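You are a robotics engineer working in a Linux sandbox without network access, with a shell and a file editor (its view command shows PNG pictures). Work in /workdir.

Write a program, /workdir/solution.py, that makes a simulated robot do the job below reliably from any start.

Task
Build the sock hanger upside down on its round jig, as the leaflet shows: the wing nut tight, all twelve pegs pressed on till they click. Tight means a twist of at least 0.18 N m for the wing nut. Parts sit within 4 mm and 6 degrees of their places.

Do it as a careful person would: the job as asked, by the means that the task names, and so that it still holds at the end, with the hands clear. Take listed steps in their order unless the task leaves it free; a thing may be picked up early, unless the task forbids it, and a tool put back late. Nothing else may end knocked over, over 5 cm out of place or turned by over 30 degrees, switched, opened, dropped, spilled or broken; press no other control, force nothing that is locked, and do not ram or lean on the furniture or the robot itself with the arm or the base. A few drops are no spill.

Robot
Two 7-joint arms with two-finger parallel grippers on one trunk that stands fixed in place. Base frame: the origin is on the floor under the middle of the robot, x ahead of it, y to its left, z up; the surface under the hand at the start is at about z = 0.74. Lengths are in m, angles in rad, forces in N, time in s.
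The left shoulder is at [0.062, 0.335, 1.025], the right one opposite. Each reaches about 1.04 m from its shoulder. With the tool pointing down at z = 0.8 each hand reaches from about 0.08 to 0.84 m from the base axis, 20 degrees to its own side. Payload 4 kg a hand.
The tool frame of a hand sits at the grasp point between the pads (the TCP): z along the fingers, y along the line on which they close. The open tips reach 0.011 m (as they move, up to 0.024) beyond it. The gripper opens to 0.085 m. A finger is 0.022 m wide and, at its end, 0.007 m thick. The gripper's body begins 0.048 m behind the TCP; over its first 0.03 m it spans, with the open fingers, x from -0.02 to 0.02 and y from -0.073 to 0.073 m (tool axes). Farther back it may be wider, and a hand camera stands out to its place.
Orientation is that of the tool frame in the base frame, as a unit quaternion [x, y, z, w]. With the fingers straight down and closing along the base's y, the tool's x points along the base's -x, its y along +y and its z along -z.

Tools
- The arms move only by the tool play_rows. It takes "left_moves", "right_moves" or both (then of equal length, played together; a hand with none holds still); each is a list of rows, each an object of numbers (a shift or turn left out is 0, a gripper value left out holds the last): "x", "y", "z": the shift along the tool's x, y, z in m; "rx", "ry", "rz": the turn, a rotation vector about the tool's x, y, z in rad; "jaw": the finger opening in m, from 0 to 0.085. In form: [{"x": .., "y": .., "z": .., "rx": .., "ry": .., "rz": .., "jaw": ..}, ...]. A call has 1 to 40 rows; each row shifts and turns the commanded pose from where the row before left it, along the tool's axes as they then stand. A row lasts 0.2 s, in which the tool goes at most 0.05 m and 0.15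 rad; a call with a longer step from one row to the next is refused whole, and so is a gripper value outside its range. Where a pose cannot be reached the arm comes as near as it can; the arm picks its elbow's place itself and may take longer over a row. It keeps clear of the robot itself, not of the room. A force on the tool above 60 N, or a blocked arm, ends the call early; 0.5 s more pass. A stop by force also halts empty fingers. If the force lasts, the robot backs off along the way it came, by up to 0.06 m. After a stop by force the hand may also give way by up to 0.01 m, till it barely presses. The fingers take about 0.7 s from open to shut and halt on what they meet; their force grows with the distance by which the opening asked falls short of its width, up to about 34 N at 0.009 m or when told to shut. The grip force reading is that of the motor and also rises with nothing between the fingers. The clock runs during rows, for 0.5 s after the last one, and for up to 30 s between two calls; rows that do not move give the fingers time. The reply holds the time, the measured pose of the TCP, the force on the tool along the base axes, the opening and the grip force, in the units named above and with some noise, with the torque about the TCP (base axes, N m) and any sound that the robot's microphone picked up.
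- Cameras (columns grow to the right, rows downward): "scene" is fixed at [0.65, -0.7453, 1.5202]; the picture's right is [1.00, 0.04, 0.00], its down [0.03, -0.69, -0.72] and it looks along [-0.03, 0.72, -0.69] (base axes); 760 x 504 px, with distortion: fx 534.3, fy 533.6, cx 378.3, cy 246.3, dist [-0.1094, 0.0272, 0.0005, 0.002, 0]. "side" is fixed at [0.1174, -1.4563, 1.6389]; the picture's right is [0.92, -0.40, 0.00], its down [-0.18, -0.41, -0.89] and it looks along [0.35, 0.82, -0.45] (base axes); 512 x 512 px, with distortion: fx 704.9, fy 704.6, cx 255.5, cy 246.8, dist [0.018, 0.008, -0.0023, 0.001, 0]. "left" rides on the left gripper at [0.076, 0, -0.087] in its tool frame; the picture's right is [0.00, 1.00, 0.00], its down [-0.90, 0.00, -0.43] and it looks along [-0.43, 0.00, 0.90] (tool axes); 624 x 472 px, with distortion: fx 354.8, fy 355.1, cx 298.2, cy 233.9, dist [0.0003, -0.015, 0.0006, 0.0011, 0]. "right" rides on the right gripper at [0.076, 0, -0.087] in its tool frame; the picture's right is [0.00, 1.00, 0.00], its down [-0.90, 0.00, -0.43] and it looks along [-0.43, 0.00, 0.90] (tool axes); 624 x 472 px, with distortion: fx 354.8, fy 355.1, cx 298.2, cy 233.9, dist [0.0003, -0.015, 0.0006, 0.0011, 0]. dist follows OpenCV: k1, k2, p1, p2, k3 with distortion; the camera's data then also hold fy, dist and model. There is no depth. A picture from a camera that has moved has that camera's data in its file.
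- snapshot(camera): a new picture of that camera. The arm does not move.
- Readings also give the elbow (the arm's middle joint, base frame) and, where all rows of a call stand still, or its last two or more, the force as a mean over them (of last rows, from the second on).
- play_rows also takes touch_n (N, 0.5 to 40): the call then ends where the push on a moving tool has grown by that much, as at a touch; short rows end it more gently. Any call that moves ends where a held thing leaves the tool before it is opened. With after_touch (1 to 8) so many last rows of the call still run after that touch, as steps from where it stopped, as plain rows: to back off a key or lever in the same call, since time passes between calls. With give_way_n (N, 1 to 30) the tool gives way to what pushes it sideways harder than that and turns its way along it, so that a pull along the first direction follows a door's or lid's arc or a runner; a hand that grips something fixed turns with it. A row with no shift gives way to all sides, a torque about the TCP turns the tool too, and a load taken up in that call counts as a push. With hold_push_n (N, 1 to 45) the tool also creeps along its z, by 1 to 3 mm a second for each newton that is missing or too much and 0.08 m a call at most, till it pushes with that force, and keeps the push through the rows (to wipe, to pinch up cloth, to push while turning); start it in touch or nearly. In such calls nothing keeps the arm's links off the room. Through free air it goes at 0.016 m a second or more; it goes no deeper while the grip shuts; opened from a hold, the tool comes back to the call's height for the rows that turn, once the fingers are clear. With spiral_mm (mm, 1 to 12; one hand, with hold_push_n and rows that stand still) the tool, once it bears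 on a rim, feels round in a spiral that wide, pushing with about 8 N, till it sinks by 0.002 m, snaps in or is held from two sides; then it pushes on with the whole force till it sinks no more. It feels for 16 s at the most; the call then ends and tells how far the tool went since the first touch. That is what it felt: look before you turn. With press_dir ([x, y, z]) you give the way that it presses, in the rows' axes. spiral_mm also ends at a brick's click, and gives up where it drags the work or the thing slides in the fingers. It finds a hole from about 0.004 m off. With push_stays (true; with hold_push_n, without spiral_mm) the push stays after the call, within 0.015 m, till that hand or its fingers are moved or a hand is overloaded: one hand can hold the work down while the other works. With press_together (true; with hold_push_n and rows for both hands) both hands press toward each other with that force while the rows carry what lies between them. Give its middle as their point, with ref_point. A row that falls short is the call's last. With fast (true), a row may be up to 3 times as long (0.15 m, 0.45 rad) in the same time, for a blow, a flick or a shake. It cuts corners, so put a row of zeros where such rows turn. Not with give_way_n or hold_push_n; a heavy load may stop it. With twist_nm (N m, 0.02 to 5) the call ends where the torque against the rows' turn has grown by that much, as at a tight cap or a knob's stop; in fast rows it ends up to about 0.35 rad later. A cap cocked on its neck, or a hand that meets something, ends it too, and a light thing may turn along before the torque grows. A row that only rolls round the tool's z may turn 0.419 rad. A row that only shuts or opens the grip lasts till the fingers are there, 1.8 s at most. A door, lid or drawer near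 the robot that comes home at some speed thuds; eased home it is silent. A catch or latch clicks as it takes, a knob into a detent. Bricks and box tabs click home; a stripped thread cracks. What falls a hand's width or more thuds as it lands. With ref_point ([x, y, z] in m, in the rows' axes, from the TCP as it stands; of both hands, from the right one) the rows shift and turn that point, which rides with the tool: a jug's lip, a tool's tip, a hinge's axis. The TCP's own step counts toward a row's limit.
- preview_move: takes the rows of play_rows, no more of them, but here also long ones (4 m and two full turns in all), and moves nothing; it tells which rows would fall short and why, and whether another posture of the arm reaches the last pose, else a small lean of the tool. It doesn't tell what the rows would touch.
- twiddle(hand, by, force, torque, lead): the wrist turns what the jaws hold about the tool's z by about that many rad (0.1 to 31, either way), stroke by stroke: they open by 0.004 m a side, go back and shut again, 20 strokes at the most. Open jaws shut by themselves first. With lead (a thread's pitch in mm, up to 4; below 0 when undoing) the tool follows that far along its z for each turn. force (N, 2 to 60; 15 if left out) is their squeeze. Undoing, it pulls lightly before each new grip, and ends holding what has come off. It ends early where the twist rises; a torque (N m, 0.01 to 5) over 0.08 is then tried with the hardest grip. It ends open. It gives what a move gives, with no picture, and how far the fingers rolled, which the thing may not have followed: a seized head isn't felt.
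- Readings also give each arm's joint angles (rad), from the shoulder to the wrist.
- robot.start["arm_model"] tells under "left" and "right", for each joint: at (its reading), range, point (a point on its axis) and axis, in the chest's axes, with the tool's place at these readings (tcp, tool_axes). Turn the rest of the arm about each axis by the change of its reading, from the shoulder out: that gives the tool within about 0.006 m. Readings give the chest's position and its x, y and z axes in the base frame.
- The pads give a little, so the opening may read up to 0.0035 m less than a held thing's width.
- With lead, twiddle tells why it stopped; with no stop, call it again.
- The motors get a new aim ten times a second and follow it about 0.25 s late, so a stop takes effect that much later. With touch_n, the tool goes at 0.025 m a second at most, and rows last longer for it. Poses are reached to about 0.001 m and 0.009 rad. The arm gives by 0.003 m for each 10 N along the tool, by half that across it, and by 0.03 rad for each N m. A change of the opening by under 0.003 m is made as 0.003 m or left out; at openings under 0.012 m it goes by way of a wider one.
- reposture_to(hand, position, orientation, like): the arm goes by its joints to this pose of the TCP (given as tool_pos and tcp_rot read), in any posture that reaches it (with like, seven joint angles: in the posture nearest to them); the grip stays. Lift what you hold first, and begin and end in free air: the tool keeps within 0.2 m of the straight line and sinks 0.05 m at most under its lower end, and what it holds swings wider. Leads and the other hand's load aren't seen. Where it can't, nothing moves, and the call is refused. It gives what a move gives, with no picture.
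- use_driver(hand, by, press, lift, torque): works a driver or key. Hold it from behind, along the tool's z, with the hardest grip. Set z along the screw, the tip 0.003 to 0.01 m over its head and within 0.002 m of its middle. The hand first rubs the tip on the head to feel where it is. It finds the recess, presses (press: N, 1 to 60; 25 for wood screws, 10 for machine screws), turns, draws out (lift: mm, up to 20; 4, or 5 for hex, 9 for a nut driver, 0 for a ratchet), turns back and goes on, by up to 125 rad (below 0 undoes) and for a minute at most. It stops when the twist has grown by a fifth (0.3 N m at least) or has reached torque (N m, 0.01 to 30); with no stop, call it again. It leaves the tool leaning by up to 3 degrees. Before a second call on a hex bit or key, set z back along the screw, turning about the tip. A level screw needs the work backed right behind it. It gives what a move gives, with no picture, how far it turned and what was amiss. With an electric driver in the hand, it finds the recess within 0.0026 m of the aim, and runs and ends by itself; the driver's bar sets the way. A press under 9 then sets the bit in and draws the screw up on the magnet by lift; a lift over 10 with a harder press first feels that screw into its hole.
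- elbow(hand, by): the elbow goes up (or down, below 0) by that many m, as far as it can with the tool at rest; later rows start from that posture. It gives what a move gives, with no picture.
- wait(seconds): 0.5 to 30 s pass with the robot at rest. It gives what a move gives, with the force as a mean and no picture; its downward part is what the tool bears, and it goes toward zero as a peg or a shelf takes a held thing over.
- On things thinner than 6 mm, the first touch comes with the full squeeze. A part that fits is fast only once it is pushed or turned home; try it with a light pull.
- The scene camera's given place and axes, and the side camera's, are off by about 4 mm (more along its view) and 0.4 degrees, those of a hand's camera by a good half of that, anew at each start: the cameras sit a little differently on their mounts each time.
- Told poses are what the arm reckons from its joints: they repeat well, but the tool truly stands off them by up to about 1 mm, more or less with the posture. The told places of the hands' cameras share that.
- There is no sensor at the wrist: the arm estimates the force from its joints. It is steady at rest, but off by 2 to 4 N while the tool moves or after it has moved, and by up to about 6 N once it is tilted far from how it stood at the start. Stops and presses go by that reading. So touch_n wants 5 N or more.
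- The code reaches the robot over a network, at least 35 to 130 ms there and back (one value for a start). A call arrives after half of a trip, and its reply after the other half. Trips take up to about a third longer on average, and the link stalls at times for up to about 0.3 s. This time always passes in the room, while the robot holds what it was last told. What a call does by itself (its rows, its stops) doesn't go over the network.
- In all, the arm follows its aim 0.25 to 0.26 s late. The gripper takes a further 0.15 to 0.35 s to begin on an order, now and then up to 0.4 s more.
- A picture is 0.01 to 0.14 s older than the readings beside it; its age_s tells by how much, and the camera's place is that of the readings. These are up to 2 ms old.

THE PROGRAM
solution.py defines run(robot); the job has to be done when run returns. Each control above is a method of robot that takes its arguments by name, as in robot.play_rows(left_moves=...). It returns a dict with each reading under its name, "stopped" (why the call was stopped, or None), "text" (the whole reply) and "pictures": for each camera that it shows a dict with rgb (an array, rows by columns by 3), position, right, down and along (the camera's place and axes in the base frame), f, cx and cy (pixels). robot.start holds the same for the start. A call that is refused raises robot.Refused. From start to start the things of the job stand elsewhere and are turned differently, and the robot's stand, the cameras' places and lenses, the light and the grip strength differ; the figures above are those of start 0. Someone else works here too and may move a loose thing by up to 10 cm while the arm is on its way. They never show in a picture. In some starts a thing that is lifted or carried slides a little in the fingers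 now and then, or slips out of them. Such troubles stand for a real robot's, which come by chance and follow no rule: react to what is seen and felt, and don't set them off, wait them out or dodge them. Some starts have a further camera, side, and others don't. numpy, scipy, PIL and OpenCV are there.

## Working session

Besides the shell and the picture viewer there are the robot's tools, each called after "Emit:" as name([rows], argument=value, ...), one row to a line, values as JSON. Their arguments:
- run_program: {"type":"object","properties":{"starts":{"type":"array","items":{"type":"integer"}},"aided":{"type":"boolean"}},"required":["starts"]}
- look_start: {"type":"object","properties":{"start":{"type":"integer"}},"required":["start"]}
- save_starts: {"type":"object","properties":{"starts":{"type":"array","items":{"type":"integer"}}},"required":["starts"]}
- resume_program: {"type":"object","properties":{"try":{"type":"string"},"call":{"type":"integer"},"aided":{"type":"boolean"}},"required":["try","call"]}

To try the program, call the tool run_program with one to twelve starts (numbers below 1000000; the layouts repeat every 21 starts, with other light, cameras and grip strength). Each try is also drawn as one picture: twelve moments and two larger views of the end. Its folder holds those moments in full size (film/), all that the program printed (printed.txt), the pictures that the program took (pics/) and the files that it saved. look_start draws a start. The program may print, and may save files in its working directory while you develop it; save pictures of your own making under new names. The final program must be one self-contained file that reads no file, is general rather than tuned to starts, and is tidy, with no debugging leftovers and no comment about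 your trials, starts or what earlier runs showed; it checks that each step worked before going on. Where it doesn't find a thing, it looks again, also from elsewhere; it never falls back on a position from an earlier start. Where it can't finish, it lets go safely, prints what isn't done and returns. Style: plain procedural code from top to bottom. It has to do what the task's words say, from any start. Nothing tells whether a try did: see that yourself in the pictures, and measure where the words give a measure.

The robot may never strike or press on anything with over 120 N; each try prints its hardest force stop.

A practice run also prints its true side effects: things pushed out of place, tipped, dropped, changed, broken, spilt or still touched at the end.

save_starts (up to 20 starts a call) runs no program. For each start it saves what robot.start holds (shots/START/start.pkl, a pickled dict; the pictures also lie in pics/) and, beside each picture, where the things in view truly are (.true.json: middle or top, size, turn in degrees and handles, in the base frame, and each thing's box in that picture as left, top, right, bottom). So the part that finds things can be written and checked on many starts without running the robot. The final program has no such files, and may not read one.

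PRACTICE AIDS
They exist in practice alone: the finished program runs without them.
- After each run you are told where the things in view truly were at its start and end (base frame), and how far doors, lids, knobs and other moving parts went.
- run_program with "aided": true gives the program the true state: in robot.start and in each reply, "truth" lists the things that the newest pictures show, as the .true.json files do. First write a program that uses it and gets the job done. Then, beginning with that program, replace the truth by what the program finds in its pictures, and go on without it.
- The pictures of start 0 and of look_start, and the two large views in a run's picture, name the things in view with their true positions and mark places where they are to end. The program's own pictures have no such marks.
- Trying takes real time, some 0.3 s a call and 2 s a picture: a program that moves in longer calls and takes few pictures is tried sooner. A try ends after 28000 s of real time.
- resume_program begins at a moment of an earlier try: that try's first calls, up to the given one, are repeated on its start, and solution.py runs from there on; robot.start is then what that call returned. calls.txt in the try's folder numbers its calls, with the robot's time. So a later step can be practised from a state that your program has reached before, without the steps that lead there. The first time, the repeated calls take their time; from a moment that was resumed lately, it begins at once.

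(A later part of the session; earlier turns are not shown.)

Emit:
run_program(starts=[86,87,88,89,90,91,92,93,94,95,96,97])

```text
start 86: the program ran to its end; ended at 1377 s after 727 calls; force stops 0; side effects: none; picture: runs/038_start86/film.png
truly, at the start (base frame, m): hanger arm middle [0.518, 0.228, 0.75], turned 86.0 degrees; hanger arm middle [0.573, 0.322, 0.75], turned 78.0 degrees; hanger arm middle [0.628, 0.229, 0.75], turned 94.0 degrees; hanger arm middle [0.68, 0.275, 0.75], turned 96.0 degrees; hanger arm middle [0.812, 0.186, 0.75], turned 87.0 degrees; hanger arm middle [0.754, 0.213, 0.75], turned 88.0 degrees; hub cover middle [0.838, -0.168, 0.744], turned -75.0 degrees; hanger peg middle [0.555, -0.218, 0.784], turned -90.0 degrees; hanger peg middle [0.555, -0.266, 0.784], turned -90.0 degrees; hanger peg middle [0.555, -0.314, 0.784], turned -90.0 degrees; hanger peg middle [0.555, -0.362, 0.784], turned -90.0 degrees; hanger peg middle [0.61, -0.218, 0.784], turned -90.0 degrees; hanger peg middle [0.61, -0.266, 0.784], turned -90.0 degrees; hanger peg middle [0.61, -0.314, 0.784], turned -90.0 degrees; hanger peg middle [0.61, -0.362, 0.784], turned -90.0 degrees; hanger peg middle [0.665, -0.218, 0.784], turned -90.0 degrees
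truly, at the end (base frame, m): hanger arm middle [0.754, -0.044, 0.833], turned -32.0 degrees; hanger arm middle [0.757, 0.038, 0.833], turned 28.0 degrees; hanger arm middle [0.687, 0.081, 0.833], turned 88.0 degrees; hanger arm middle [0.612, -0.039, 0.833], turned -152.0 degrees; hanger arm middle [0.682, -0.082, 0.833], turned -92.0 degrees; hanger arm middle [0.615, 0.043, 0.833], turned 148.0 degrees; hub cover middle [0.684, -0.001, 0.838], turned -111.0 degrees; hanger peg middle [0.755, -0.045, 0.868], turned 148.0 degrees; hanger peg middle [0.61, -0.04, 0.868], turned -152.0 degrees; hanger peg middle [0.799, -0.072, 0.868], turned 148.0 degrees; hanger peg middle [0.564, -0.064, 0.868], turned -152.0 degrees; hanger peg middle [0.687, 0.083, 0.868], turned -91.0 degrees; hanger peg middle [0.682, -0.084, 0.868], turned -91.0 degrees; hanger peg middle [0.688, 0.135, 0.868], turned -92.0 degrees; hanger peg middle [0.569, 0.071, 0.868], turned -31.0 degrees; hanger peg middle [0.758, 0.039, 0.868], turned -153.0 degrees
loss 122; loss 175; loss 502;

start 87: the program ran to its end; ended at 1263 s after 700 calls; force stops 0; side effects: none; picture: runs/038_start87/film.png
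truly, at the start (base frame, m): hanger arm middle [0.515, 0.312, 0.75], turned 90.0 degrees; hanger arm middle [0.569, 0.305, 0.75], turned 83.0 degrees; hanger arm middle [0.616, 0.309, 0.75], turned 89.0 degrees; hanger arm middle [0.67, 0.318, 0.75], turned 83.0 degrees; hanger arm middle [0.832, 0.27, 0.75], turned 104.0 degrees; hanger arm middle [0.746, 0.284, 0.75], turned 70.0 degrees; hub cover middle [0.736, -0.178, 0.744], turned -65.0 degrees; hanger peg middle [0.555, -0.218, 0.784], turned -90.0 degrees; hanger peg middle [0.555, -0.266, 0.784], turned -90.0 degrees; hanger peg middle [0.555, -0.314, 0.784], turned -90.0 degrees; hanger peg middle [0.555, -0.362, 0.784], turned -90.0 degrees; hanger peg middle [0.61, -0.218, 0.784], turned -90.0 degrees; hanger peg middle [0.61, -0.266, 0.784], turned -90.0 degrees; hanger peg middle [0.61, -0.314, 0.784], turned -90.0 degrees; hanger peg middle [0.61, -0.362, 0.784], turned -90.0 degrees; hanger peg middle [0.665, -0.218, 0.784], turned -90.0 degrees
truly, at the end (base frame, m): hanger arm middle [0.613, -0.04, 0.833], turned -151.0 degrees; hanger arm middle [0.688, 0.081, 0.833], turned 88.0 degrees; hanger arm middle [0.757, 0.037, 0.833], turned 28.0 degrees; hanger arm middle [0.682, -0.083, 0.833], turned -92.0 degrees; hanger arm middle [0.616, 0.043, 0.833], turned 147.0 degrees; hanger arm middle [0.754, -0.044, 0.833], turned -32.0 degrees; hub cover middle [0.684, -0.002, 0.838], turned -128.0 degrees; hanger peg middle [0.756, -0.045, 0.868], turned 149.0 degrees; hanger peg middle [0.611, -0.041, 0.868], turned -151.0 degrees; hanger peg middle [0.8, -0.072, 0.868], turned -32.0 degrees; hanger peg middle [0.565, -0.066, 0.868], turned -151.0 degrees; hanger peg middle [0.688, 0.083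, 0.868], turned -92.0 degrees; hanger peg middle [0.682, -0.085, 0.868], turned 88.0 degrees; hanger peg middle [0.69, 0.135, 0.868], turned -91.0 degrees; hanger peg middle [0.68, -0.137, 0.868], turned 87.0 degrees; hanger peg middle [0.759, 0.038, 0.868], turned 28.0 degrees
loss 133;

start 88: the program ran to its end; ended at 2179 s after 951 calls; force stops 0; side effects: none; picture: runs/038_start88/film.png
truly, at the start (base frame, m): hanger arm middle [0.54, 0.295, 0.75], turned 90.0 degrees; hanger arm middle [0.589, 0.293, 0.75], turned 85.0 degrees; hanger arm middle [0.636, 0.302, 0.75], turned 85.0 degrees; hanger arm middle [0.687, 0.317, 0.75], turned 89.0 degrees; hanger arm middle [0.731, 0.326, 0.75], turned 85.0 degrees; hanger arm middle [0.811, 0.302, 0.75], turned 72.0 degrees; hub cover middle [0.82, -0.169, 0.744], turned -90.0 degrees; hanger peg middle [0.555, -0.218, 0.784], turned -90.0 degrees; hanger peg middle [0.555, -0.266, 0.784], turned -90.0 degrees; hanger peg middle [0.555, -0.314, 0.784], turned -90.0 degrees; hanger peg middle [0.555, -0.362, 0.784], turned -90.0 degrees; hanger peg middle [0.61, -0.218, 0.784], turned -90.0 degrees; hanger peg middle [0.61, -0.266, 0.784], turned -90.0 degrees; hanger peg middle [0.61, -0.314, 0.784], turned -90.0 degrees; hanger peg middle [0.61, -0.362, 0.784], turned -90.0 degrees; hanger peg middle [0.665, -0.218, 0.784], turned -90.0 degrees
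truly, at the end (base frame, m): hanger arm middle [0.612, -0.036, 0.833], turned -152.0 degrees; hanger arm middle [0.758, 0.04, 0.833], turned 27.0 degrees; hanger arm middle [0.755, -0.04, 0.833], turned -31.0 degrees; hanger arm middle [0.681, -0.08, 0.833], turned -93.0 degrees; hanger arm middle [0.689, 0.084, 0.833], turned 87.0 degrees; hanger arm middle [0.616, 0.047, 0.833], turned 147.0 degrees; hub cover middle [0.685, 0.003, 0.838], turned -123.0 degrees; hanger peg middle [0.756, -0.041, 0.868], turned 148.0 degrees; hanger peg middle [0.681, -0.082, 0.868], turned -93.0 degrees; hanger peg middle [0.801, -0.069, 0.868], turned 148.0 degrees; hanger peg middle [0.679, -0.134, 0.868], turned 87.0 degrees; hanger peg middle [0.689, 0.086, 0.868], turned -92.0 degrees; hanger peg middle [0.564, -0.061, 0.868], turned -153.0 degrees; hanger peg middle [0.806, 0.064, 0.868], turned -152.0 degrees; hanger peg middle [0.571, 0.076, 0.868], turned -32.0 degrees; hanger peg middle [0.76, 0.041, 0.868], turned -153.0 degrees
loss 114; loss 157; loss 537; loss 715; loss 729; loss 743; loss 806; loss 820; loss 832; loss 862; loss 876; loss 894; loss 912;

start 89: the program ran to its end; ended at 1199 s after 677 calls; force stops 0; side effects: none; picture: runs/038_start89/film.png
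truly, at the start (base frame, m): hanger arm middle [0.526, 0.302, 0.75], turned 80.0 degrees; hanger arm middle [0.59, 0.33, 0.75], turned 92.0 degrees; hanger arm middle [0.637, 0.245, 0.75], turned 86.0 degrees; hanger arm middle [0.685, 0.294, 0.75], turned 93.0 degrees; hanger arm middle [0.743, 0.271, 0.75], turned 89.0 degrees; hanger arm middle [0.841, 0.308, 0.75], turned 90.0 degrees; hub cover middle [0.763, -0.203, 0.744], turned -103.0 degrees; hanger peg middle [0.555, -0.218, 0.784], turned -90.0 degrees; hanger peg middle [0.555, -0.266, 0.784], turned -90.0 degrees; hanger peg middle [0.555, -0.314, 0.784], turned -90.0 degrees; hanger peg middle [0.555, -0.362, 0.784], turned -90.0 degrees; hanger peg middle [0.61, -0.218, 0.784], turned -90.0 degrees; hanger peg middle [0.61, -0.266, 0.784], turned -90.0 degrees; hanger peg middle [0.61, -0.314, 0.784], turned -90.0 degrees; hanger peg middle [0.61, -0.362, 0.784], turned -90.0 degrees; hanger peg middle [0.665, -0.218, 0.784], turned -90.0 degrees
truly, at the end (base frame, m): hanger arm middle [0.68, -0.083, 0.833], turned -93.0 degrees; hanger arm middle [0.612, -0.038, 0.833], turned -153.0 degrees; hanger arm middle [0.753, -0.047, 0.833], turned -34.0 degrees; hanger arm middle [0.759, 0.035, 0.833], turned 26.0 degrees; hanger arm middle [0.69, 0.08, 0.833], turned 87.0 degrees; hanger arm middle [0.617, 0.044, 0.833], turned 146.0 degrees; hub cover middle [0.685, -0.002, 0.838], turned -16.0 degrees; hanger peg middle [0.754, -0.048, 0.868], turned -34.0 degrees; hanger peg middle [0.61, -0.039, 0.868], turned -153.0 degrees; hanger peg middle [0.693, 0.134, 0.868], turned -93.0 degrees; hanger peg middle [0.563, -0.063, 0.868], turned -153.0 degrees; hanger peg middle [0.69, 0.082, 0.868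], turned -92.0 degrees; hanger peg middle [0.68, -0.085, 0.868], turned 86.0 degrees; hanger peg middle [0.798, -0.077, 0.868], turned -34.0 degrees; hanger peg middle [0.677, -0.137, 0.868], turned -93.0 degrees; hanger peg middle [0.76, 0.036, 0.868], turned 26.0 degrees

start 90: the program ran to its end; ended at 1341 s after 695 calls; force stops 0; side effects: none; picture: runs/038_start90/film.png
truly, at the start (base frame, m): hanger arm middle [0.54, 0.313, 0.75], turned 89.0 degrees; hanger arm middle [0.584, 0.286, 0.75], turned 91.0 degrees; hanger arm middle [0.627, 0.301, 0.75], turned 86.0 degrees; hanger arm middle [0.684, 0.302, 0.75], turned 94.0 degrees; hanger arm middle [0.825, 0.249, 0.75], turned 97.0 degrees; hanger arm middle [0.744, 0.207, 0.75], turned 91.0 degrees; hub cover middle [0.782, -0.238, 0.744], turned -96.0 degrees; hanger peg middle [0.555, -0.218, 0.784], turned -90.0 degrees; hanger peg middle [0.555, -0.266, 0.784], turned -90.0 degrees; hanger peg middle [0.555, -0.314, 0.784], turned -90.0 degrees; hanger peg middle [0.555, -0.362, 0.784], turned -90.0 degrees; hanger peg middle [0.61, -0.218, 0.784], turned -90.0 degrees; hanger peg middle [0.61, -0.266, 0.784], turned -90.0 degrees; hanger peg middle [0.61, -0.314, 0.784], turned -90.0 degrees; hanger peg middle [0.61, -0.362, 0.784], turned -90.0 degrees; hanger peg middle [0.665, -0.218, 0.784], turned -90.0 degrees
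truly, at the end (base frame, m): hanger arm middle [0.613, -0.04, 0.833], turned -152.0 degrees; hanger arm middle [0.758, 0.036, 0.833], turned 28.0 degrees; hanger arm middle [0.683, -0.084, 0.833], turned -92.0 degrees; hanger arm middle [0.755, -0.045, 0.833], turned -32.0 degrees; hanger arm middle [0.616, 0.042, 0.833], turned 148.0 degrees; hanger arm middle [0.687, 0.08, 0.833], turned 88.0 degrees; hanger peg middle [0.756, -0.046, 0.868], turned 149.0 degrees; hanger peg middle [0.611, -0.041, 0.868], turned -152.0 degrees; hanger peg middle [0.801, -0.073, 0.868], turned 148.0 degrees; hanger peg middle [0.565, -0.066, 0.868], turned 28.0 degrees; hanger peg middle [0.688, 0.082, 0.868], turned -91.0 degrees; hanger peg middle [0.683, -0.086, 0.868], turned -92.0 degrees; hanger peg middle [0.689, 0.134, 0.868], turned 88.0 degrees; hanger peg middle [0.57, 0.07, 0.868], turned -32.0 degrees; hanger peg middle [0.76, 0.037, 0.868], turned 27.0 degrees; hanger peg middle [0.614, 0.043, 0.868], turned -32.0 degrees
loss 139;

start 91: the program ran to its end; ended at 1310 s after 664 calls; force stops 0; side effects: none; picture: runs/038_start91/film.png
truly, at the start (base frame, m): hanger arm middle [0.518, 0.2, 0.75], turned 96.0 degrees; hanger arm middle [0.588, 0.227, 0.75], turned 90.0 degrees; hanger arm middle [0.633, 0.303, 0.75], turned 98.0 degrees; hanger arm middle [0.69, 0.199, 0.75], turned 87.0 degrees; hanger arm middle [0.732, 0.204, 0.75], turned 93.0 degrees; hanger arm middle [0.843, 0.28, 0.75], turned 96.0 degrees; hub cover middle [0.75, -0.22, 0.744], turned -110.0 degrees; hanger peg middle [0.555, -0.218, 0.784], turned -90.0 degrees; hanger peg middle [0.555, -0.266, 0.784], turned -90.0 degrees; hanger peg middle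 [0.555, -0.314, 0.784], turned -90.0 degrees; hanger peg middle [0.555, -0.362, 0.784], turned -90.0 degrees; hanger peg middle [0.61, -0.218, 0.784], turned -90.0 degrees; hanger peg middle [0.61, -0.266, 0.784], turned -90.0 degrees; hanger peg middle [0.61, -0.314, 0.784], turned -90.0 degrees; hanger peg middle [0.61, -0.362, 0.784], turned -90.0 degrees; hanger peg middle [0.665, -0.218, 0.784], turned -90.0 degrees
truly, at the end (base frame, m): hanger arm middle [0.757, 0.041, 0.833], turned 29.0 degrees; hanger arm middle [0.614, 0.044, 0.833], turned 149.0 degrees; hanger arm middle [0.754, -0.041, 0.833], turned -32.0 degrees; hanger arm middle [0.685, 0.083, 0.833], turned 90.0 degrees; hanger arm middle [0.612, -0.037, 0.833], turned -152.0 degrees; hanger arm middle [0.682, -0.08, 0.833], turned -92.0 degrees; hub cover middle [0.684, 0.002, 0.838], turned -32.0 degrees; hanger peg middle [0.756, -0.042, 0.868], turned -31.0 degrees; hanger peg middle [0.61, -0.038, 0.868], turned -153.0 degrees; hanger peg middle [0.685, 0.137, 0.868], turned 89.0 degrees; hanger peg middle [0.563, -0.062, 0.869], turned -152.0 degrees; hanger peg middle [0.685, 0.085, 0.868], turned -90.0 degrees; hanger peg middle [0.681, -0.082, 0.868], turned -92.0 degrees; hanger peg middle [0.8, -0.07, 0.868], turned 148.0 degrees; hanger peg middle [0.568, 0.072, 0.868], turned -31.0 degrees; hanger peg middle [0.758, 0.042, 0.869], turned 29.0 degrees
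loss 129; loss 156;

start 92: the program ran to its end; ended at 1319 s after 682 calls; force stops 0; side effects: none; picture: runs/038_start92/film.png
truly, at the start (base frame, m): hanger arm middle [0.535, 0.233, 0.75], turned 93.0 degrees; hanger arm middle [0.581, 0.279, 0.75], turned 89.0 degrees; hanger arm middle [0.638, 0.25, 0.75], turned 90.0 degrees; hanger arm middle [0.684, 0.248, 0.75], turned 99.0 degrees; hanger arm middle [0.856, 0.159, 0.75], turned 109.0 degrees; hanger arm middle [0.758, 0.259, 0.75], turned 89.0 degrees; hub cover middle [0.819, -0.248, 0.744], turned -72.0 degrees; hanger peg middle [0.555, -0.218, 0.784], turned -90.0 degrees; hanger peg middle [0.555, -0.266, 0.784], turned -90.0 degrees; hanger peg middle [0.555, -0.314, 0.784], turned -90.0 degrees; hanger peg middle [0.555, -0.362, 0.784], turned -90.0 degrees; hanger peg middle [0.61, -0.218, 0.784], turned -90.0 degrees; hanger peg middle [0.61, -0.266, 0.784], turned -90.0 degrees; hanger peg middle [0.61, -0.314, 0.784], turned -90.0 degrees; hanger peg middle [0.61, -0.362, 0.784], turned -90.0 degrees; hanger peg middle [0.665, -0.218, 0.784], turned -90.0 degrees
truly, at the end (base frame, m): hanger arm middle [0.754, -0.043, 0.833], turned -32.0 degrees; hanger arm middle [0.757, 0.039, 0.833], turned 28.0 degrees; hanger arm middle [0.616, 0.045, 0.833], turned 147.0 degrees; hanger arm middle [0.688, 0.082, 0.833], turned 87.0 degrees; hanger arm middle [0.681, -0.081, 0.833], turned -92.0 degrees; hanger arm middle [0.612, -0.036, 0.833], turned -153.0 degrees; hub cover middle [0.685, 0.001, 0.838], turned -21.0 degrees; hanger peg middle [0.755, -0.044, 0.868], turned -32.0 degrees; hanger peg middle [0.61, -0.037, 0.868], turned -153.0 degrees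; hanger peg middle [0.799, -0.071, 0.868], turned 147.0 degrees; hanger peg middle [0.563, -0.06, 0.868], turned 27.0 degrees; hanger peg middle [0.688, 0.084, 0.868], turned 88.0 degrees; hanger peg middle [0.681, -0.083, 0.868], turned 88.0 degrees; hanger peg middle [0.691, 0.137, 0.868], turned -92.0 degrees; hanger peg middle [0.571, 0.075, 0.868], turned 147.0 degrees; hanger peg middle [0.759, 0.04, 0.868], turned 27.0 degrees
loss 62;

start 93: the program ran to its end; ended at 1457 s after 712 calls; force stops 0; side effects: none; picture: runs/038_start93/film.png
truly, at the start (base frame, m): hanger arm middle [0.524, 0.225, 0.75], turned 82.0 degrees; hanger arm middle [0.581, 0.253, 0.75], turned 100.0 degrees; hanger arm middle [0.631, 0.256, 0.75], turned 84.0 degrees; hanger arm middle [0.685, 0.302, 0.75], turned 95.0 degrees; hanger arm middle [0.833, 0.213, 0.75], turned 88.0 degrees; hanger arm middle [0.914, 0.219, 0.75], turned 109.0 degrees; hub cover middle [0.746, -0.212, 0.744], turned -94.0 degrees; hanger peg middle [0.555, -0.218, 0.784], turned -90.0 degrees; hanger peg middle [0.555, -0.266, 0.784], turned -90.0 degrees; hanger peg middle [0.555, -0.314, 0.784], turned -90.0 degrees; hanger peg middle [0.555, -0.362, 0.784], turned -90.0 degrees; hanger peg middle [0.61, -0.218, 0.784], turned -90.0 degrees; hanger peg middle [0.61, -0.266, 0.784], turned -90.0 degrees; hanger peg middle [0.61, -0.314, 0.784], turned -90.0 degrees; hanger peg middle [0.61, -0.362, 0.784], turned -90.0 degrees; hanger peg middle [0.665, -0.218, 0.784], turned -90.0 degrees
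truly, at the end (base frame, m): hanger arm middle [0.753, -0.044, 0.833], turned -33.0 degrees; hanger arm middle [0.612, -0.038, 0.833], turned -152.0 degrees; hanger arm middle [0.688, 0.081, 0.833], turned 88.0 degrees; hanger arm middle [0.757, 0.037, 0.833], turned 27.0 degrees; hanger arm middle [0.68, -0.082, 0.833], turned -93.0 degrees; hanger arm middle [0.616, 0.044, 0.833], turned 147.0 degrees; hub cover middle [0.685, -0.001, 0.838], turned -8.0 degrees; hanger peg middle [0.755, -0.046, 0.868], turned 148.0 degrees; hanger peg middle [0.61, -0.039, 0.868], turned -152.0 degrees; hanger peg middle [0.69, 0.135, 0.868], turned 88.0 degrees; hanger peg middle [0.677, -0.136, 0.868], turned 87.0 degrees; hanger peg middle [0.688, 0.083, 0.868], turned 88.0 degrees; hanger peg middle [0.68, -0.084, 0.868], turned 86.0 degrees; hanger peg middle [0.805, 0.062, 0.868], turned 28.0 degrees; hanger peg middle [0.57, 0.074, 0.868], turned -33.0 degrees; hanger peg middle [0.759, 0.038, 0.868], turned 27.0 degrees
loss 110; loss 154; loss 485; loss 527; loss 669;

start 94: the program ran to its end; ended at 1230 s after 682 calls; force stops 0; side effects: none; picture: runs/038_start94/film.png
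truly, at the start (base frame, m): hanger arm middle [0.512, 0.281, 0.75], turned 97.0 degrees; hanger arm middle [0.584, 0.262, 0.75], turned 81.0 degrees; hanger arm middle [0.637, 0.308, 0.75], turned 94.0 degrees; hanger arm middle [0.685, 0.314, 0.75], turned 87.0 degrees; hanger arm middle [0.811, 0.203, 0.75], turned 88.0 degrees; hanger arm middle [0.752, 0.328, 0.75], turned 92.0 degrees; hub cover middle [0.846, -0.107, 0.744], turned -73.0 degrees; hanger peg middle [0.555, -0.218, 0.784], turned -90.0 degrees; hanger peg middle [0.555, -0.266, 0.784], turned -90.0 degrees; hanger peg middle [0.555, -0.314, 0.784], turned -90.0 degrees; hanger peg middle [0.555, -0.362, 0.784], turned -90.0 degrees; hanger peg middle [0.61, -0.218, 0.784], turned -90.0 degrees; hanger peg middle [0.61, -0.266, 0.784], turned -90.0 degrees; hanger peg middle [0.61, -0.314, 0.784], turned -90.0 degrees; hanger peg middle [0.61, -0.362, 0.784], turned -90.0 degrees; hanger peg middle [0.665, -0.218, 0.784], turned -90.0 degrees
truly, at the end (base frame, m): hanger arm middle [0.689, 0.082, 0.833], turned 88.0 degrees; hanger arm middle [0.754, -0.044, 0.833], turned -33.0 degrees; hanger arm middle [0.759, 0.037, 0.833], turned 26.0 degrees; hanger arm middle [0.681, -0.081, 0.833], turned -93.0 degrees; hanger arm middle [0.617, 0.045, 0.833], turned 146.0 degrees; hanger arm middle [0.613, -0.038, 0.833], turned -152.0 degrees; hub cover middle [0.685, 0.0, 0.838], turned 12.0 degrees; hanger peg middle [0.755, -0.045, 0.868], turned -34.0 degrees; hanger peg middle [0.611, -0.039, 0.868], turned -152.0 degrees; hanger peg middle [0.799, -0.074, 0.868], turned -34.0 degrees; hanger peg middle [0.565, -0.063, 0.868], turned 28.0 degrees; hanger peg middle [0.689, 0.084, 0.868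], turned -92.0 degrees; hanger peg middle [0.681, -0.083, 0.868], turned -94.0 degrees; hanger peg middle [0.691, 0.136, 0.868], turned 88.0 degrees; hanger peg middle [0.678, -0.136, 0.869], turned 87.0 degrees; hanger peg middle [0.761, 0.038, 0.868], turned 26.0 degrees
loss 460;

start 95: the program ran to its end; ended at 1358 s after 719 calls; force stops 0; side effects: none; picture: runs/038_start95/film.png
truly, at the start (base frame, m): hanger arm middle [0.524, 0.251, 0.75], turned 83.0 degrees; hanger arm middle [0.579, 0.256, 0.75], turned 96.0 degrees; hanger arm middle [0.636, 0.216, 0.75], turned 85.0 degrees; hanger arm middle [0.684, 0.273, 0.75], turned 92.0 degrees; hanger arm middle [0.726, 0.254, 0.75], turned 82.0 degrees; hanger arm middle [0.836, 0.307, 0.75], turned 55.0 degrees; hub cover middle [0.783, -0.205, 0.744], turned -118.0 degrees; hanger peg middle [0.555, -0.218, 0.784], turned -90.0 degrees; hanger peg middle [0.555, -0.266, 0.784], turned -90.0 degrees; hanger peg middle [0.555, -0.314, 0.784], turned -90.0 degrees; hanger peg middle [0.555, -0.362, 0.784], turned -90.0 degrees; hanger peg middle [0.61, -0.218, 0.784], turned -90.0 degrees; hanger peg middle [0.61, -0.266, 0.784], turned -90.0 degrees; hanger peg middle [0.61, -0.314, 0.784], turned -90.0 degrees; hanger peg middle [0.61, -0.362, 0.784], turned -90.0 degrees; hanger peg middle [0.665, -0.218, 0.784], turned -90.0 degrees
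truly, at the end (base frame, m): hanger arm middle [0.755, -0.041, 0.833], turned -30.0 degrees; hanger arm middle [0.756, 0.039, 0.833], turned 28.0 degrees; hanger arm middle [0.686, 0.082, 0.833], turned 89.0 degrees; hanger arm middle [0.614, 0.043, 0.833], turned 148.0 degrees; hanger arm middle [0.612, -0.039, 0.833], turned -151.0 degrees; hanger arm middle [0.684, -0.082, 0.833], turned -91.0 degrees; hub cover middle [0.685, 0.0, 0.838], turned -65.0 degrees; hanger peg middle [0.756, -0.042, 0.868], turned 150.0 degrees; hanger peg middle [0.61, -0.04, 0.868], turned -152.0 degrees; hanger peg middle [0.565, -0.065, 0.868], turned -151.0 degrees; hanger peg middle [0.683, -0.136, 0.868], turned -90.0 degrees; hanger peg middle [0.686, 0.084, 0.868], turned -91.0 degrees; hanger peg middle [0.613, 0.044, 0.868], turned -31.0 degrees; hanger peg middle [0.801, -0.068, 0.868], turned 150.0 degrees; hanger peg middle [0.568, 0.071, 0.868], turned -32.0 degrees; hanger peg middle [0.758, 0.04, 0.868], turned -152.0 degrees
loss 591; loss 681;

start 96: the program ran to its end; ended at 2845 s after 1069 calls; force stops 0; side effects: sd peg2 on the floor; picture: runs/038_start96/film.png
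truly, at the start (base frame, m): hanger arm middle [0.522, 0.28, 0.75], turned 91.0 degrees; hanger arm middle [0.57, 0.232, 0.75], turned 79.0 degrees; hanger arm middle [0.627, 0.244, 0.75], turned 88.0 degrees; hanger arm middle [0.674, 0.235, 0.75], turned 79.0 degrees; hanger arm middle [0.831, 0.178, 0.75], turned 74.0 degrees; hanger arm middle [0.75, 0.278, 0.75], turned 64.0 degrees; hub cover middle [0.873, -0.162, 0.744], turned -80.0 degrees; hanger peg middle [0.555, -0.218, 0.784], turned -90.0 degrees; hanger peg middle [0.555, -0.266, 0.784], turned -90.0 degrees; hanger peg middle [0.555, -0.314, 0.784], turned -90.0 degrees; hanger peg middle [0.555, -0.362, 0.784], turned -90.0 degrees; hanger peg middle [0.61, -0.218, 0.784], turned -90.0 degrees; hanger peg middle [0.61, -0.266, 0.784], turned -90.0 degrees; hanger peg middle [0.61, -0.314, 0.784], turned -90.0 degrees; hanger peg middle [0.61, -0.362, 0.784], turned -90.0 degrees; hanger peg middle [0.665, -0.218, 0.784], turned -90.0 degrees
truly, at the end (base frame, m): hanger arm middle [0.681, -0.082, 0.833], turned -93.0 degrees; hanger arm middle [0.753, -0.045, 0.833], turned -33.0 degrees; hanger arm middle [0.612, -0.037, 0.833], turned -153.0 degrees; hanger arm middle [0.69, 0.081, 0.833], turned 86.0 degrees; hanger arm middle [0.616, 0.045, 0.833], turned 147.0 degrees; hanger arm middle [0.757, 0.038, 0.833], turned 28.0 degrees; hub cover middle [0.685, -0.001, 0.838], turned -93.0 degrees; hanger peg middle [0.755, -0.046, 0.868], turned 146.0 degrees; hanger peg middle [0.748, -0.582, 0.006], turned 29.0 degrees; hanger peg middle [0.693, 0.135, 0.868], turned 87.0 degrees; hanger peg middle [0.678, -0.136, 0.868], turned 87.0 degrees; hanger peg middle [0.69, 0.083, 0.868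], turned -93.0 degrees; hanger peg middle [0.681, -0.084, 0.868], turned -92.0 degrees; hanger peg middle [0.805, 0.063, 0.868], turned 27.0 degrees; hanger peg middle [0.571, 0.074, 0.868], turned -33.0 degrees; hanger peg middle [0.759, 0.039, 0.868], turned 28.0 degrees
loss 452; loss 561; loss 793; loss 891; loss 979; Stopped, because no further peg was found where it can be picked up. Not fitted: 1 x peg.

start 97: the program ran to its end; ended at 1216 s after 633 calls; force stops 0; side effects: none; picture: runs/038_start97/film.png
truly, at the start (base frame, m): hanger arm middle [0.511, 0.324, 0.75], turned 93.0 degrees; hanger arm middle [0.581, 0.201, 0.75], turned 79.0 degrees; hanger arm middle [0.637, 0.213, 0.75], turned 86.0 degrees; hanger arm middle [0.686, 0.241, 0.75], turned 96.0 degrees; hanger arm middle [0.732, 0.228, 0.75], turned 97.0 degrees; hanger arm middle [0.82, 0.202, 0.75], turned 76.0 degrees; hub cover middle [0.753, -0.165, 0.744], turned -89.0 degrees; hanger peg middle [0.555, -0.218, 0.784], turned -90.0 degrees; hanger peg middle [0.555, -0.266, 0.784], turned -90.0 degrees; hanger peg middle [0.555, -0.314, 0.784], turned -90.0 degrees; hanger peg middle [0.555, -0.362, 0.784], turned -90.0 degrees; hanger peg middle [0.61, -0.218, 0.784], turned -90.0 degrees; hanger peg middle [0.61, -0.266, 0.784], turned -90.0 degrees; hanger peg middle [0.61, -0.314, 0.784], turned -90.0 degrees; hanger peg middle [0.61, -0.362, 0.784], turned -90.0 degrees; hanger peg middle [0.665, -0.218, 0.784], turned -90.0 degrees
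truly, at the end (base frame, m): hanger arm middle [0.755, -0.043, 0.833], turned -32.0 degrees; hanger arm middle [0.614, -0.04, 0.833], turned -150.0 degrees; hanger arm middle [0.687, 0.082, 0.833], turned 89.0 degrees; hanger arm middle [0.758, 0.039, 0.833], turned 28.0 degrees; hanger arm middle [0.616, 0.043, 0.833], turned 148.0 degrees; hanger arm middle [0.683, -0.081, 0.833], turned -92.0 degrees; hub cover middle [0.686, -0.001, 0.838], turned -155.0 degrees; hanger peg middle [0.756, -0.044, 0.868], turned 147.0 degrees; hanger peg middle [0.612, -0.041, 0.868], turned 30.0 degrees; hanger peg middle [0.801, -0.071, 0.868], turned -33.0 degrees; hanger peg middle [0.567, -0.067, 0.868], turned 30.0 degrees; hanger peg middle [0.687, 0.084, 0.868], turned -91.0 degrees; hanger peg middle [0.683, -0.084, 0.868], turned 88.0 degrees; hanger peg middle [0.687, 0.136, 0.868], turned 90.0 degrees; hanger peg middle [0.681, -0.135, 0.868], turned 87.0 degrees; hanger peg middle [0.76, 0.04, 0.868], turned 28.0 degrees
loss 139;
```

```bash
cd /workdir && python sm.py 038 | cut -c1-260; grep "leant on\|REFUSED\|elbo " runs/038*/log.txt | cut -c1-200 | head -30; cat runs/038_start96/printed.txt | tail -30
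```

```text
038_start86 W2667 ok19 snaps12/12 skew -0.8 -1.6 -1.3 -0.8 -1.3 -0.8 > -0.3 -0.8 -0.9 -0.4 -0.5 -0.2 | put@109:arm LOSS@122(line_up arm) unlined@124 hunt@134 put@141:arm put@170:arm LOSS@175(let_go) hunt@181 heard@502:thud LOSS@502(line_up peg) unlined@504 hun
038_start87 W2602 ok19 snaps12/12 skew  0.1 -0. -0.3 -0.5 0.2 -0.7 > 0.4 -0.1 0.1 -0.6 0.6 -0.5 | put@126:arm LOSS@133(pick_up arm ) hunt@139 put@152:arm put@199:nut
038_start88 W3668 ok19 snaps12/12 skew  0. -0.8 -1.4 0.1 -0.8 -0.8 > 0.7 -0.2 -0.4 0.2 -0.3 -0.3 | LOSS@114(line_up arm) unlined@116 hunt@126 put@150:arm LOSS@157(pick_up arm ) hunt@163 put@207:nut LOSS@537(line_up peg) unlined@539 hunt@549 drag@709 LOSS@715(d
038_start89 W2333 ok19 snaps12/12 skew -0.9 0.2 -1.2 -1. 0. 0.6 > -0.2 0.1 -0.6 0.2 0.5 -0.1 | put@128:arm
038_start90 W2689 ok19 snaps12/12 skew -0.5 -0.5 -0.7 -0.3 -0.9 -0.5 > -0.1 -0.1 -0.5 0.1 -0.2 -0.2 | put@132:arm LOSS@139(pick_up arm ) hunt@145 put@201:nut
038_start91 W2576 ok19 snaps12/12 skew  1.9 -1. -0.4 2.4 1. 2.9 > 1.4 -0.9 1. -0. 1.1 -0.9 | put@105:arm LOSS@129(pick_up arm ) hunt@135 put@148:arm LOSS@156(pick_up arm ) hunt@162 put@169:arm
038_start92 W2512 ok19 snaps12/12 skew  0.8 -0.5 0.4 0.7 0.1 -0.1 > 0.9 0.1 1.2 1.1 0.6 1.1 | unlined@57 back@57 put@57:arm LOSS@62(let_go) hunt@72 put@153:arm
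038_start93 W2734 ok19 snaps12/12 skew  1.1 0.8 -0. 0.7 -0. 0.7 > 0.9 1. 0.4 1. -0. 0.4 | put@103:arm LOSS@110(pick_up arm ) hunt@116 put@146:arm STOP@151 LOSS@154(pick_up arm ) hunt@160 LOSS@485(line_up peg) unlined@487 hunt@497 heard@527:thud', 'stops LOSS@5
038_start94 W2346 ok19 snaps12/12 skew -0.7 -0.9 -1.1 0.2 0.2 -0.7 > -0.1 -0.5 -0.2 0.5 0.9 -0.5 | put@122:arm put@154:cover put@183:nut LOSS@460(pick_up peg ) hunt@466
038_start95 W2502 ok19 snaps12/12 skew -0.4 -1.4 -1.3 0.3 -0.9 -0.6 > -0.1 -0.7 -0.4 1.1 -0.4 0.5 | put@108:arm put@137:arm LOSS@591(line_up peg) unlined@593 hunt@603 put@676:peg LOSS@681(let_go) hunt@687 put@694:peg
038_start96 W4066 ok18 snaps11/11 skew -0.3 -0.3 2.7 1.4 0.2 -0.5 > -0.1 0.1 -0. 1.5 0.4 0.3 | put@130:arm put@179:nut LOSS@452(line_up peg) heard@453:thud, thud, th unlined@454 hunt@464 LOSS@561(line_up peg) unlined@563 hunt@573 LOSS@793(let_go) hunt@800 LOSS
038_start97 W2458 ok19 snaps12/12 skew  0.9 0.9 -0.3 1.9 0. -1.1 > 0. 0.8 -0.9 -1. -0.4 -1.  | put@109:arm put@138:arm LOSS@139(put_down arm) hunt@147 put@160:arm put@219:nut
runs/038_start88/log.txt: 754     elbo r 0 [ 585.5 -232.9  919.3 -159.6  -21.8  -24.6] F [0.1, -3.1, 3.4] Mz 0.16 w 85.1 j7 1.049 t 1468.0 W2835 q0.0/-0.7/0.9 E0.29/-0.36/1.38 {'hand': 'right', 'by': 
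runs/038_start88/log.txt: 807     elbo r 0 [ 570.8 -186.1  803.8   66.8   51.7  -13.2] F [-0.5, -2.8, 3.8] Mz 0.15 w 0.0 j7 -2.953 t 1683.5 W3096 q-0.3/1.0/-0.7 E0.36/-0.44/1.29 {'hand': 'right', 'by'
runs/038_start88/log.txt: 810     elbo r 0 [ 639.9 -252.8  918.8 -121.2  -22.3  -25.3] F [1.1, -2.2, 2.7] Mz 0.21 w 84.7 j7 1.208 t 1695.3 W3103 q-0.3/-0.3/1.5 E0.40/-0.42/1.26 {'hand': 'right', 'by':
runs/038_start88/log.txt: 853     elbo r 0 [ 562.6 -175.7  792.2 -127.7  -60.1    0.1] F [-1.2, -1.8, 4.5] Mz 0.07 w 27.3 j7 0.571 t 1902.0 W3350 q-0.7/0.8/-0.5 E0.35/-0.58/1.19 {'hand': 'right', 'by'
runs/038_start88/log.txt: 856     elbo r 0 [ 583.2 -193.   799.7 -112.8  -44.9   -0.2] F [0.1, -2.3, 3.4] Mz 0.3 w 35.3 j7 2.339 t 1919.0 W3368 q-0.5/-1.1/0.5 E0.35/-0.48/1.28 {'hand': 'right', 'by': 
runs/038_start88/log.txt: 870     elbo l 0 [578.6 -26.1 918.2 137.3 -21.7  24.7] F [-1.3, 0.3, -0.2] Mz 0.1 w 85.1 j7 0.644 t 1968.9 W3417 q-0.4/-0.4/0.9 E0.35/0.29/1.32 {'hand': 'left', 'by': 0.2}  [
runs/038_start91/log.txt: 154     elbo l 0 [714.6 365.3 791.8 114.  -30.    0. ] F [-1.9, 3.2, -1.9] Mz 0.02 w 30.0 j7 1.778 t 339.6 W566 q-0.1/-0.6/1.0 E0.40/0.45/1.24 {'hand': 'left', 'by': 0.2}  ['
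runs/038_start93/log.txt: 151     play l 3 [699.5 374.7 769.9 124.6 -60.    0.3] F [-2.6, 0.2, -1.5] Mz -0.18 w 29.9 j7 1.822 t 344.4 W587 q-1.0/-0.2/0.6 E0.29/0.68/1.09  stopped in row 3 (left hand):
runs/038_start93/log.txt: 152     elbo l 0 [699.5 374.3 769.6 124.7 -60.    0.3] F [-3.0, 0.1, -0.3] Mz -0.17 w 29.9 j7 2.438 t 347.4 W590 q-0.2/-1.2/0.9 E0.37/0.56/1.18 {'hand': 'left', 'by': 0.2}  [
runs/038_start95/log.txt:  16     elbo r 0 [ 475.2 -263.6 1087.3    0.1    0.1   -0. ] F [-0.2, -2.1, 0.6] Mz -0.02 w 85.3 j7 2.833 t 39.0 W67 q-0.6/0.2/1.5 E0.18/-0.37/1.43 {'hand': 'right', 'by': 0.
runs/038_start96/log.txt:  16     elbo r 0 [ 395.4 -234.  1133.    -0.    -0.     0.1] F [-0.5, -0.7, -0.2] Mz -0.01 w 85.2 j7 2.693 t 38.1 W52 q-1.0/0.2/1.6 E0.12/-0.38/1.44 {'hand': 'right', 'by': 0
runs/038_start96/log.txt: 497     elbo r 0 [ 657.8 -243.   951.3  109.7   24.9  -24.5] F [1.4, -1.8, 2.0] Mz 0.07 w 85.2 j7 -0.974 t 956.5 W1637 q-0.3/-0.5/0.9 E0.30/-0.42/1.36 {'hand': 'right', 'by':
runs/038_start96/log.txt: 505     elbo r 0 [440.3 -12.5 950.5  29.9  24.9 -25.1] F [-1.2, 0.3, 2.6] Mz -0.1 w 85.2 j7 1.929 t 985.5 W1671 q-0.3/0.9/1.0 E0.19/-0.19/1.40 {'hand': 'right', 'by': 0.2}  [
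runs/038_start96/log.txt: 511     elbo r 0 [ 550.5 -204.9  950.3   30.    24.8   24.9] F [1.9, -1.3, 1.7] Mz 0.0 w 85.2 j7 -2.157 t 1013.4 W1700 q-0.4/-0.5/0.9 E0.26/-0.41/1.39 {'hand': 'right', 'by':
runs/038_start96/log.txt: 606     elbo r 0 [ 657.8 -242.9  950.8  109.7   25.3  -24.6] F [1.6, -0.7, 3.5] Mz 0.09 w 85.2 j7 -0.97 t 1354.7 W2192 q-0.4/-0.5/0.9 E0.30/-0.42/1.36 {'hand': 'right', 'by':
runs/038_start96/log.txt: 614     elbo r 0 [440.1 -13.6 952.2  29.6  24.9 -24.7] F [-0.7, 0.7, 0.2] Mz -0.15 w 85.2 j7 1.927 t 1383.3 W2231 q-0.3/0.9/1.0 E0.19/-0.19/1.40 {'hand': 'right', 'by': 0.2} 
runs/038_start96/log.txt: 620     elbo r 0 [ 549.6 -204.9  950.7   30.    24.6   24.9] F [1.3, -0.9, 2.8] Mz 0.07 w 85.2 j7 -2.152 t 1410.8 W2268 q-0.4/-0.5/0.9 E0.26/-0.41/1.39 {'hand': 'right', 'by'
runs/038_start96/log.txt: 796     elbo r 0 [ 652.6  -79.7  926.1 -151.8  -22.   -24.8] F [-0.4, -1.9, 3.2] Mz -0.06 w 84.8 j7 0.667 t 1796.7 W2882 q-0.2/-0.5/0.9 E0.35/-0.32/1.33 {'hand': 'right', 'by
runs/038_start96/log.txt: 833     elbo r 0 [ 655.4 -243.3  950.8  109.9   25.3  -24.7] F [1.8, -1.6, 3.1] Mz 0.03 w 84.8 j7 -0.953 t 1926.8 W3036 q-0.3/-0.5/0.9 E0.30/-0.42/1.36 {'hand': 'right', 'by'
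runs/038_start96/log.txt: 841     elbo r 0 [438.9 -12.6 951.5  29.6  25.  -24.7] F [-1.0, -0.1, 2.0] Mz -0.07 w 84.8 j7 1.876 t 1956.6 W3065 q-0.4/1.0/1.1 E0.21/-0.20/1.40 {'hand': 'right', 'by': 0.2}
runs/038_start96/log.txt: 847     elbo r 0 [ 549.1 -203.6  949.7   30.    25.    24.8] F [0.0, -1.0, 3.5] Mz -0.04 w 84.8 j7 -2.142 t 1984.5 W3093 q-0.4/-0.5/0.9 E0.26/-0.41/1.39 {'hand': 'right', 'by
runs/038_start96/log.txt: 854     elbo r 0 [604.9 -65.7 972.3 -92.  -21.9  25.3] F [0.3, -0.1, 2.1] Mz -0.21 w 84.8 j7 0.932 t 2015.1 W3126 q-0.4/0.1/0.4 E0.25/-0.32/1.40 {'hand': 'right', 'by': 0.2} 
runs/038_start96/log.txt: 926     elbo l 0 [633.3 289.9 927.4 -80.2  41.7   0. ] F [-1.4, 1.2, -0.5] Mz 0.26 w 85.2 j7 -1.117 t 2280.1 W3437 q-0.0/-0.7/1.2 E0.34/0.43/1.32 {'hand': 'left', 'by': 0.2} 
runs/038_start96/log.txt: 939     elbo l 0 [466.5 132.9 927.5 -30.   42.   -0. ] F [-0.9, 0.7, 2.3] Mz 0.11 w 85.2 j7 -2.787 t 2321.9 W3483 q-0.5/-0.2/-0.2 E0.17/0.34/1.43 {'hand': 'left', 'by': 0.2} 
runs/038_start96/log.txt:1018     elbo r 0 [ 656.1 -243.   951.2  109.6   25.1  -24.4] F [0.9, -1.2, 3.6] Mz 0.02 w 84.8 j7 -0.965 t 2623.8 W3824 q-0.3/-0.5/0.9 E0.30/-0.42/1.36 {'hand': 'right', 'by'
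runs/038_start96/log.txt:1026     elbo r 0 [439.5 -13.1 950.8  29.9  25.1 -24.8] F [-0.2, -0.1, 0.5] Mz -0.11 w 84.8 j7 1.925 t 2654.0 W3854 q-0.2/0.9/1.0 E0.18/-0.19/1.40 {'hand': 'right', 'by': 0.2}
runs/038_start96/log.txt:1032     elbo r 0 [ 548.9 -204.1  950.    29.9   25.    25. ] F [2.0, -1.9, 2.1] Mz 0.17 w 84.8 j7 -2.14 t 2682.5 W3883 q-0.4/-0.5/0.9 E0.26/-0.41/1.39 {'hand': 'right', 'by':
runs/038_start97/log.txt: 225     elbo r 0 [ 729.9 -422.9  785.7 -117.2  -44.9    0.2] F [-0.6, 1.1, 1.1] Mz -0.1 w 31.2 j7 1.922 t 450.8 W785 q-0.3/-0.6/1.0 E0.38/-0.55/1.18 {'hand': 'right', 'by': 0
loss 452; loss 561; loss 793; loss 891; loss 979; Stopped, because no further peg was found where it can be picked up. Not fitted: 1 x peg.
```

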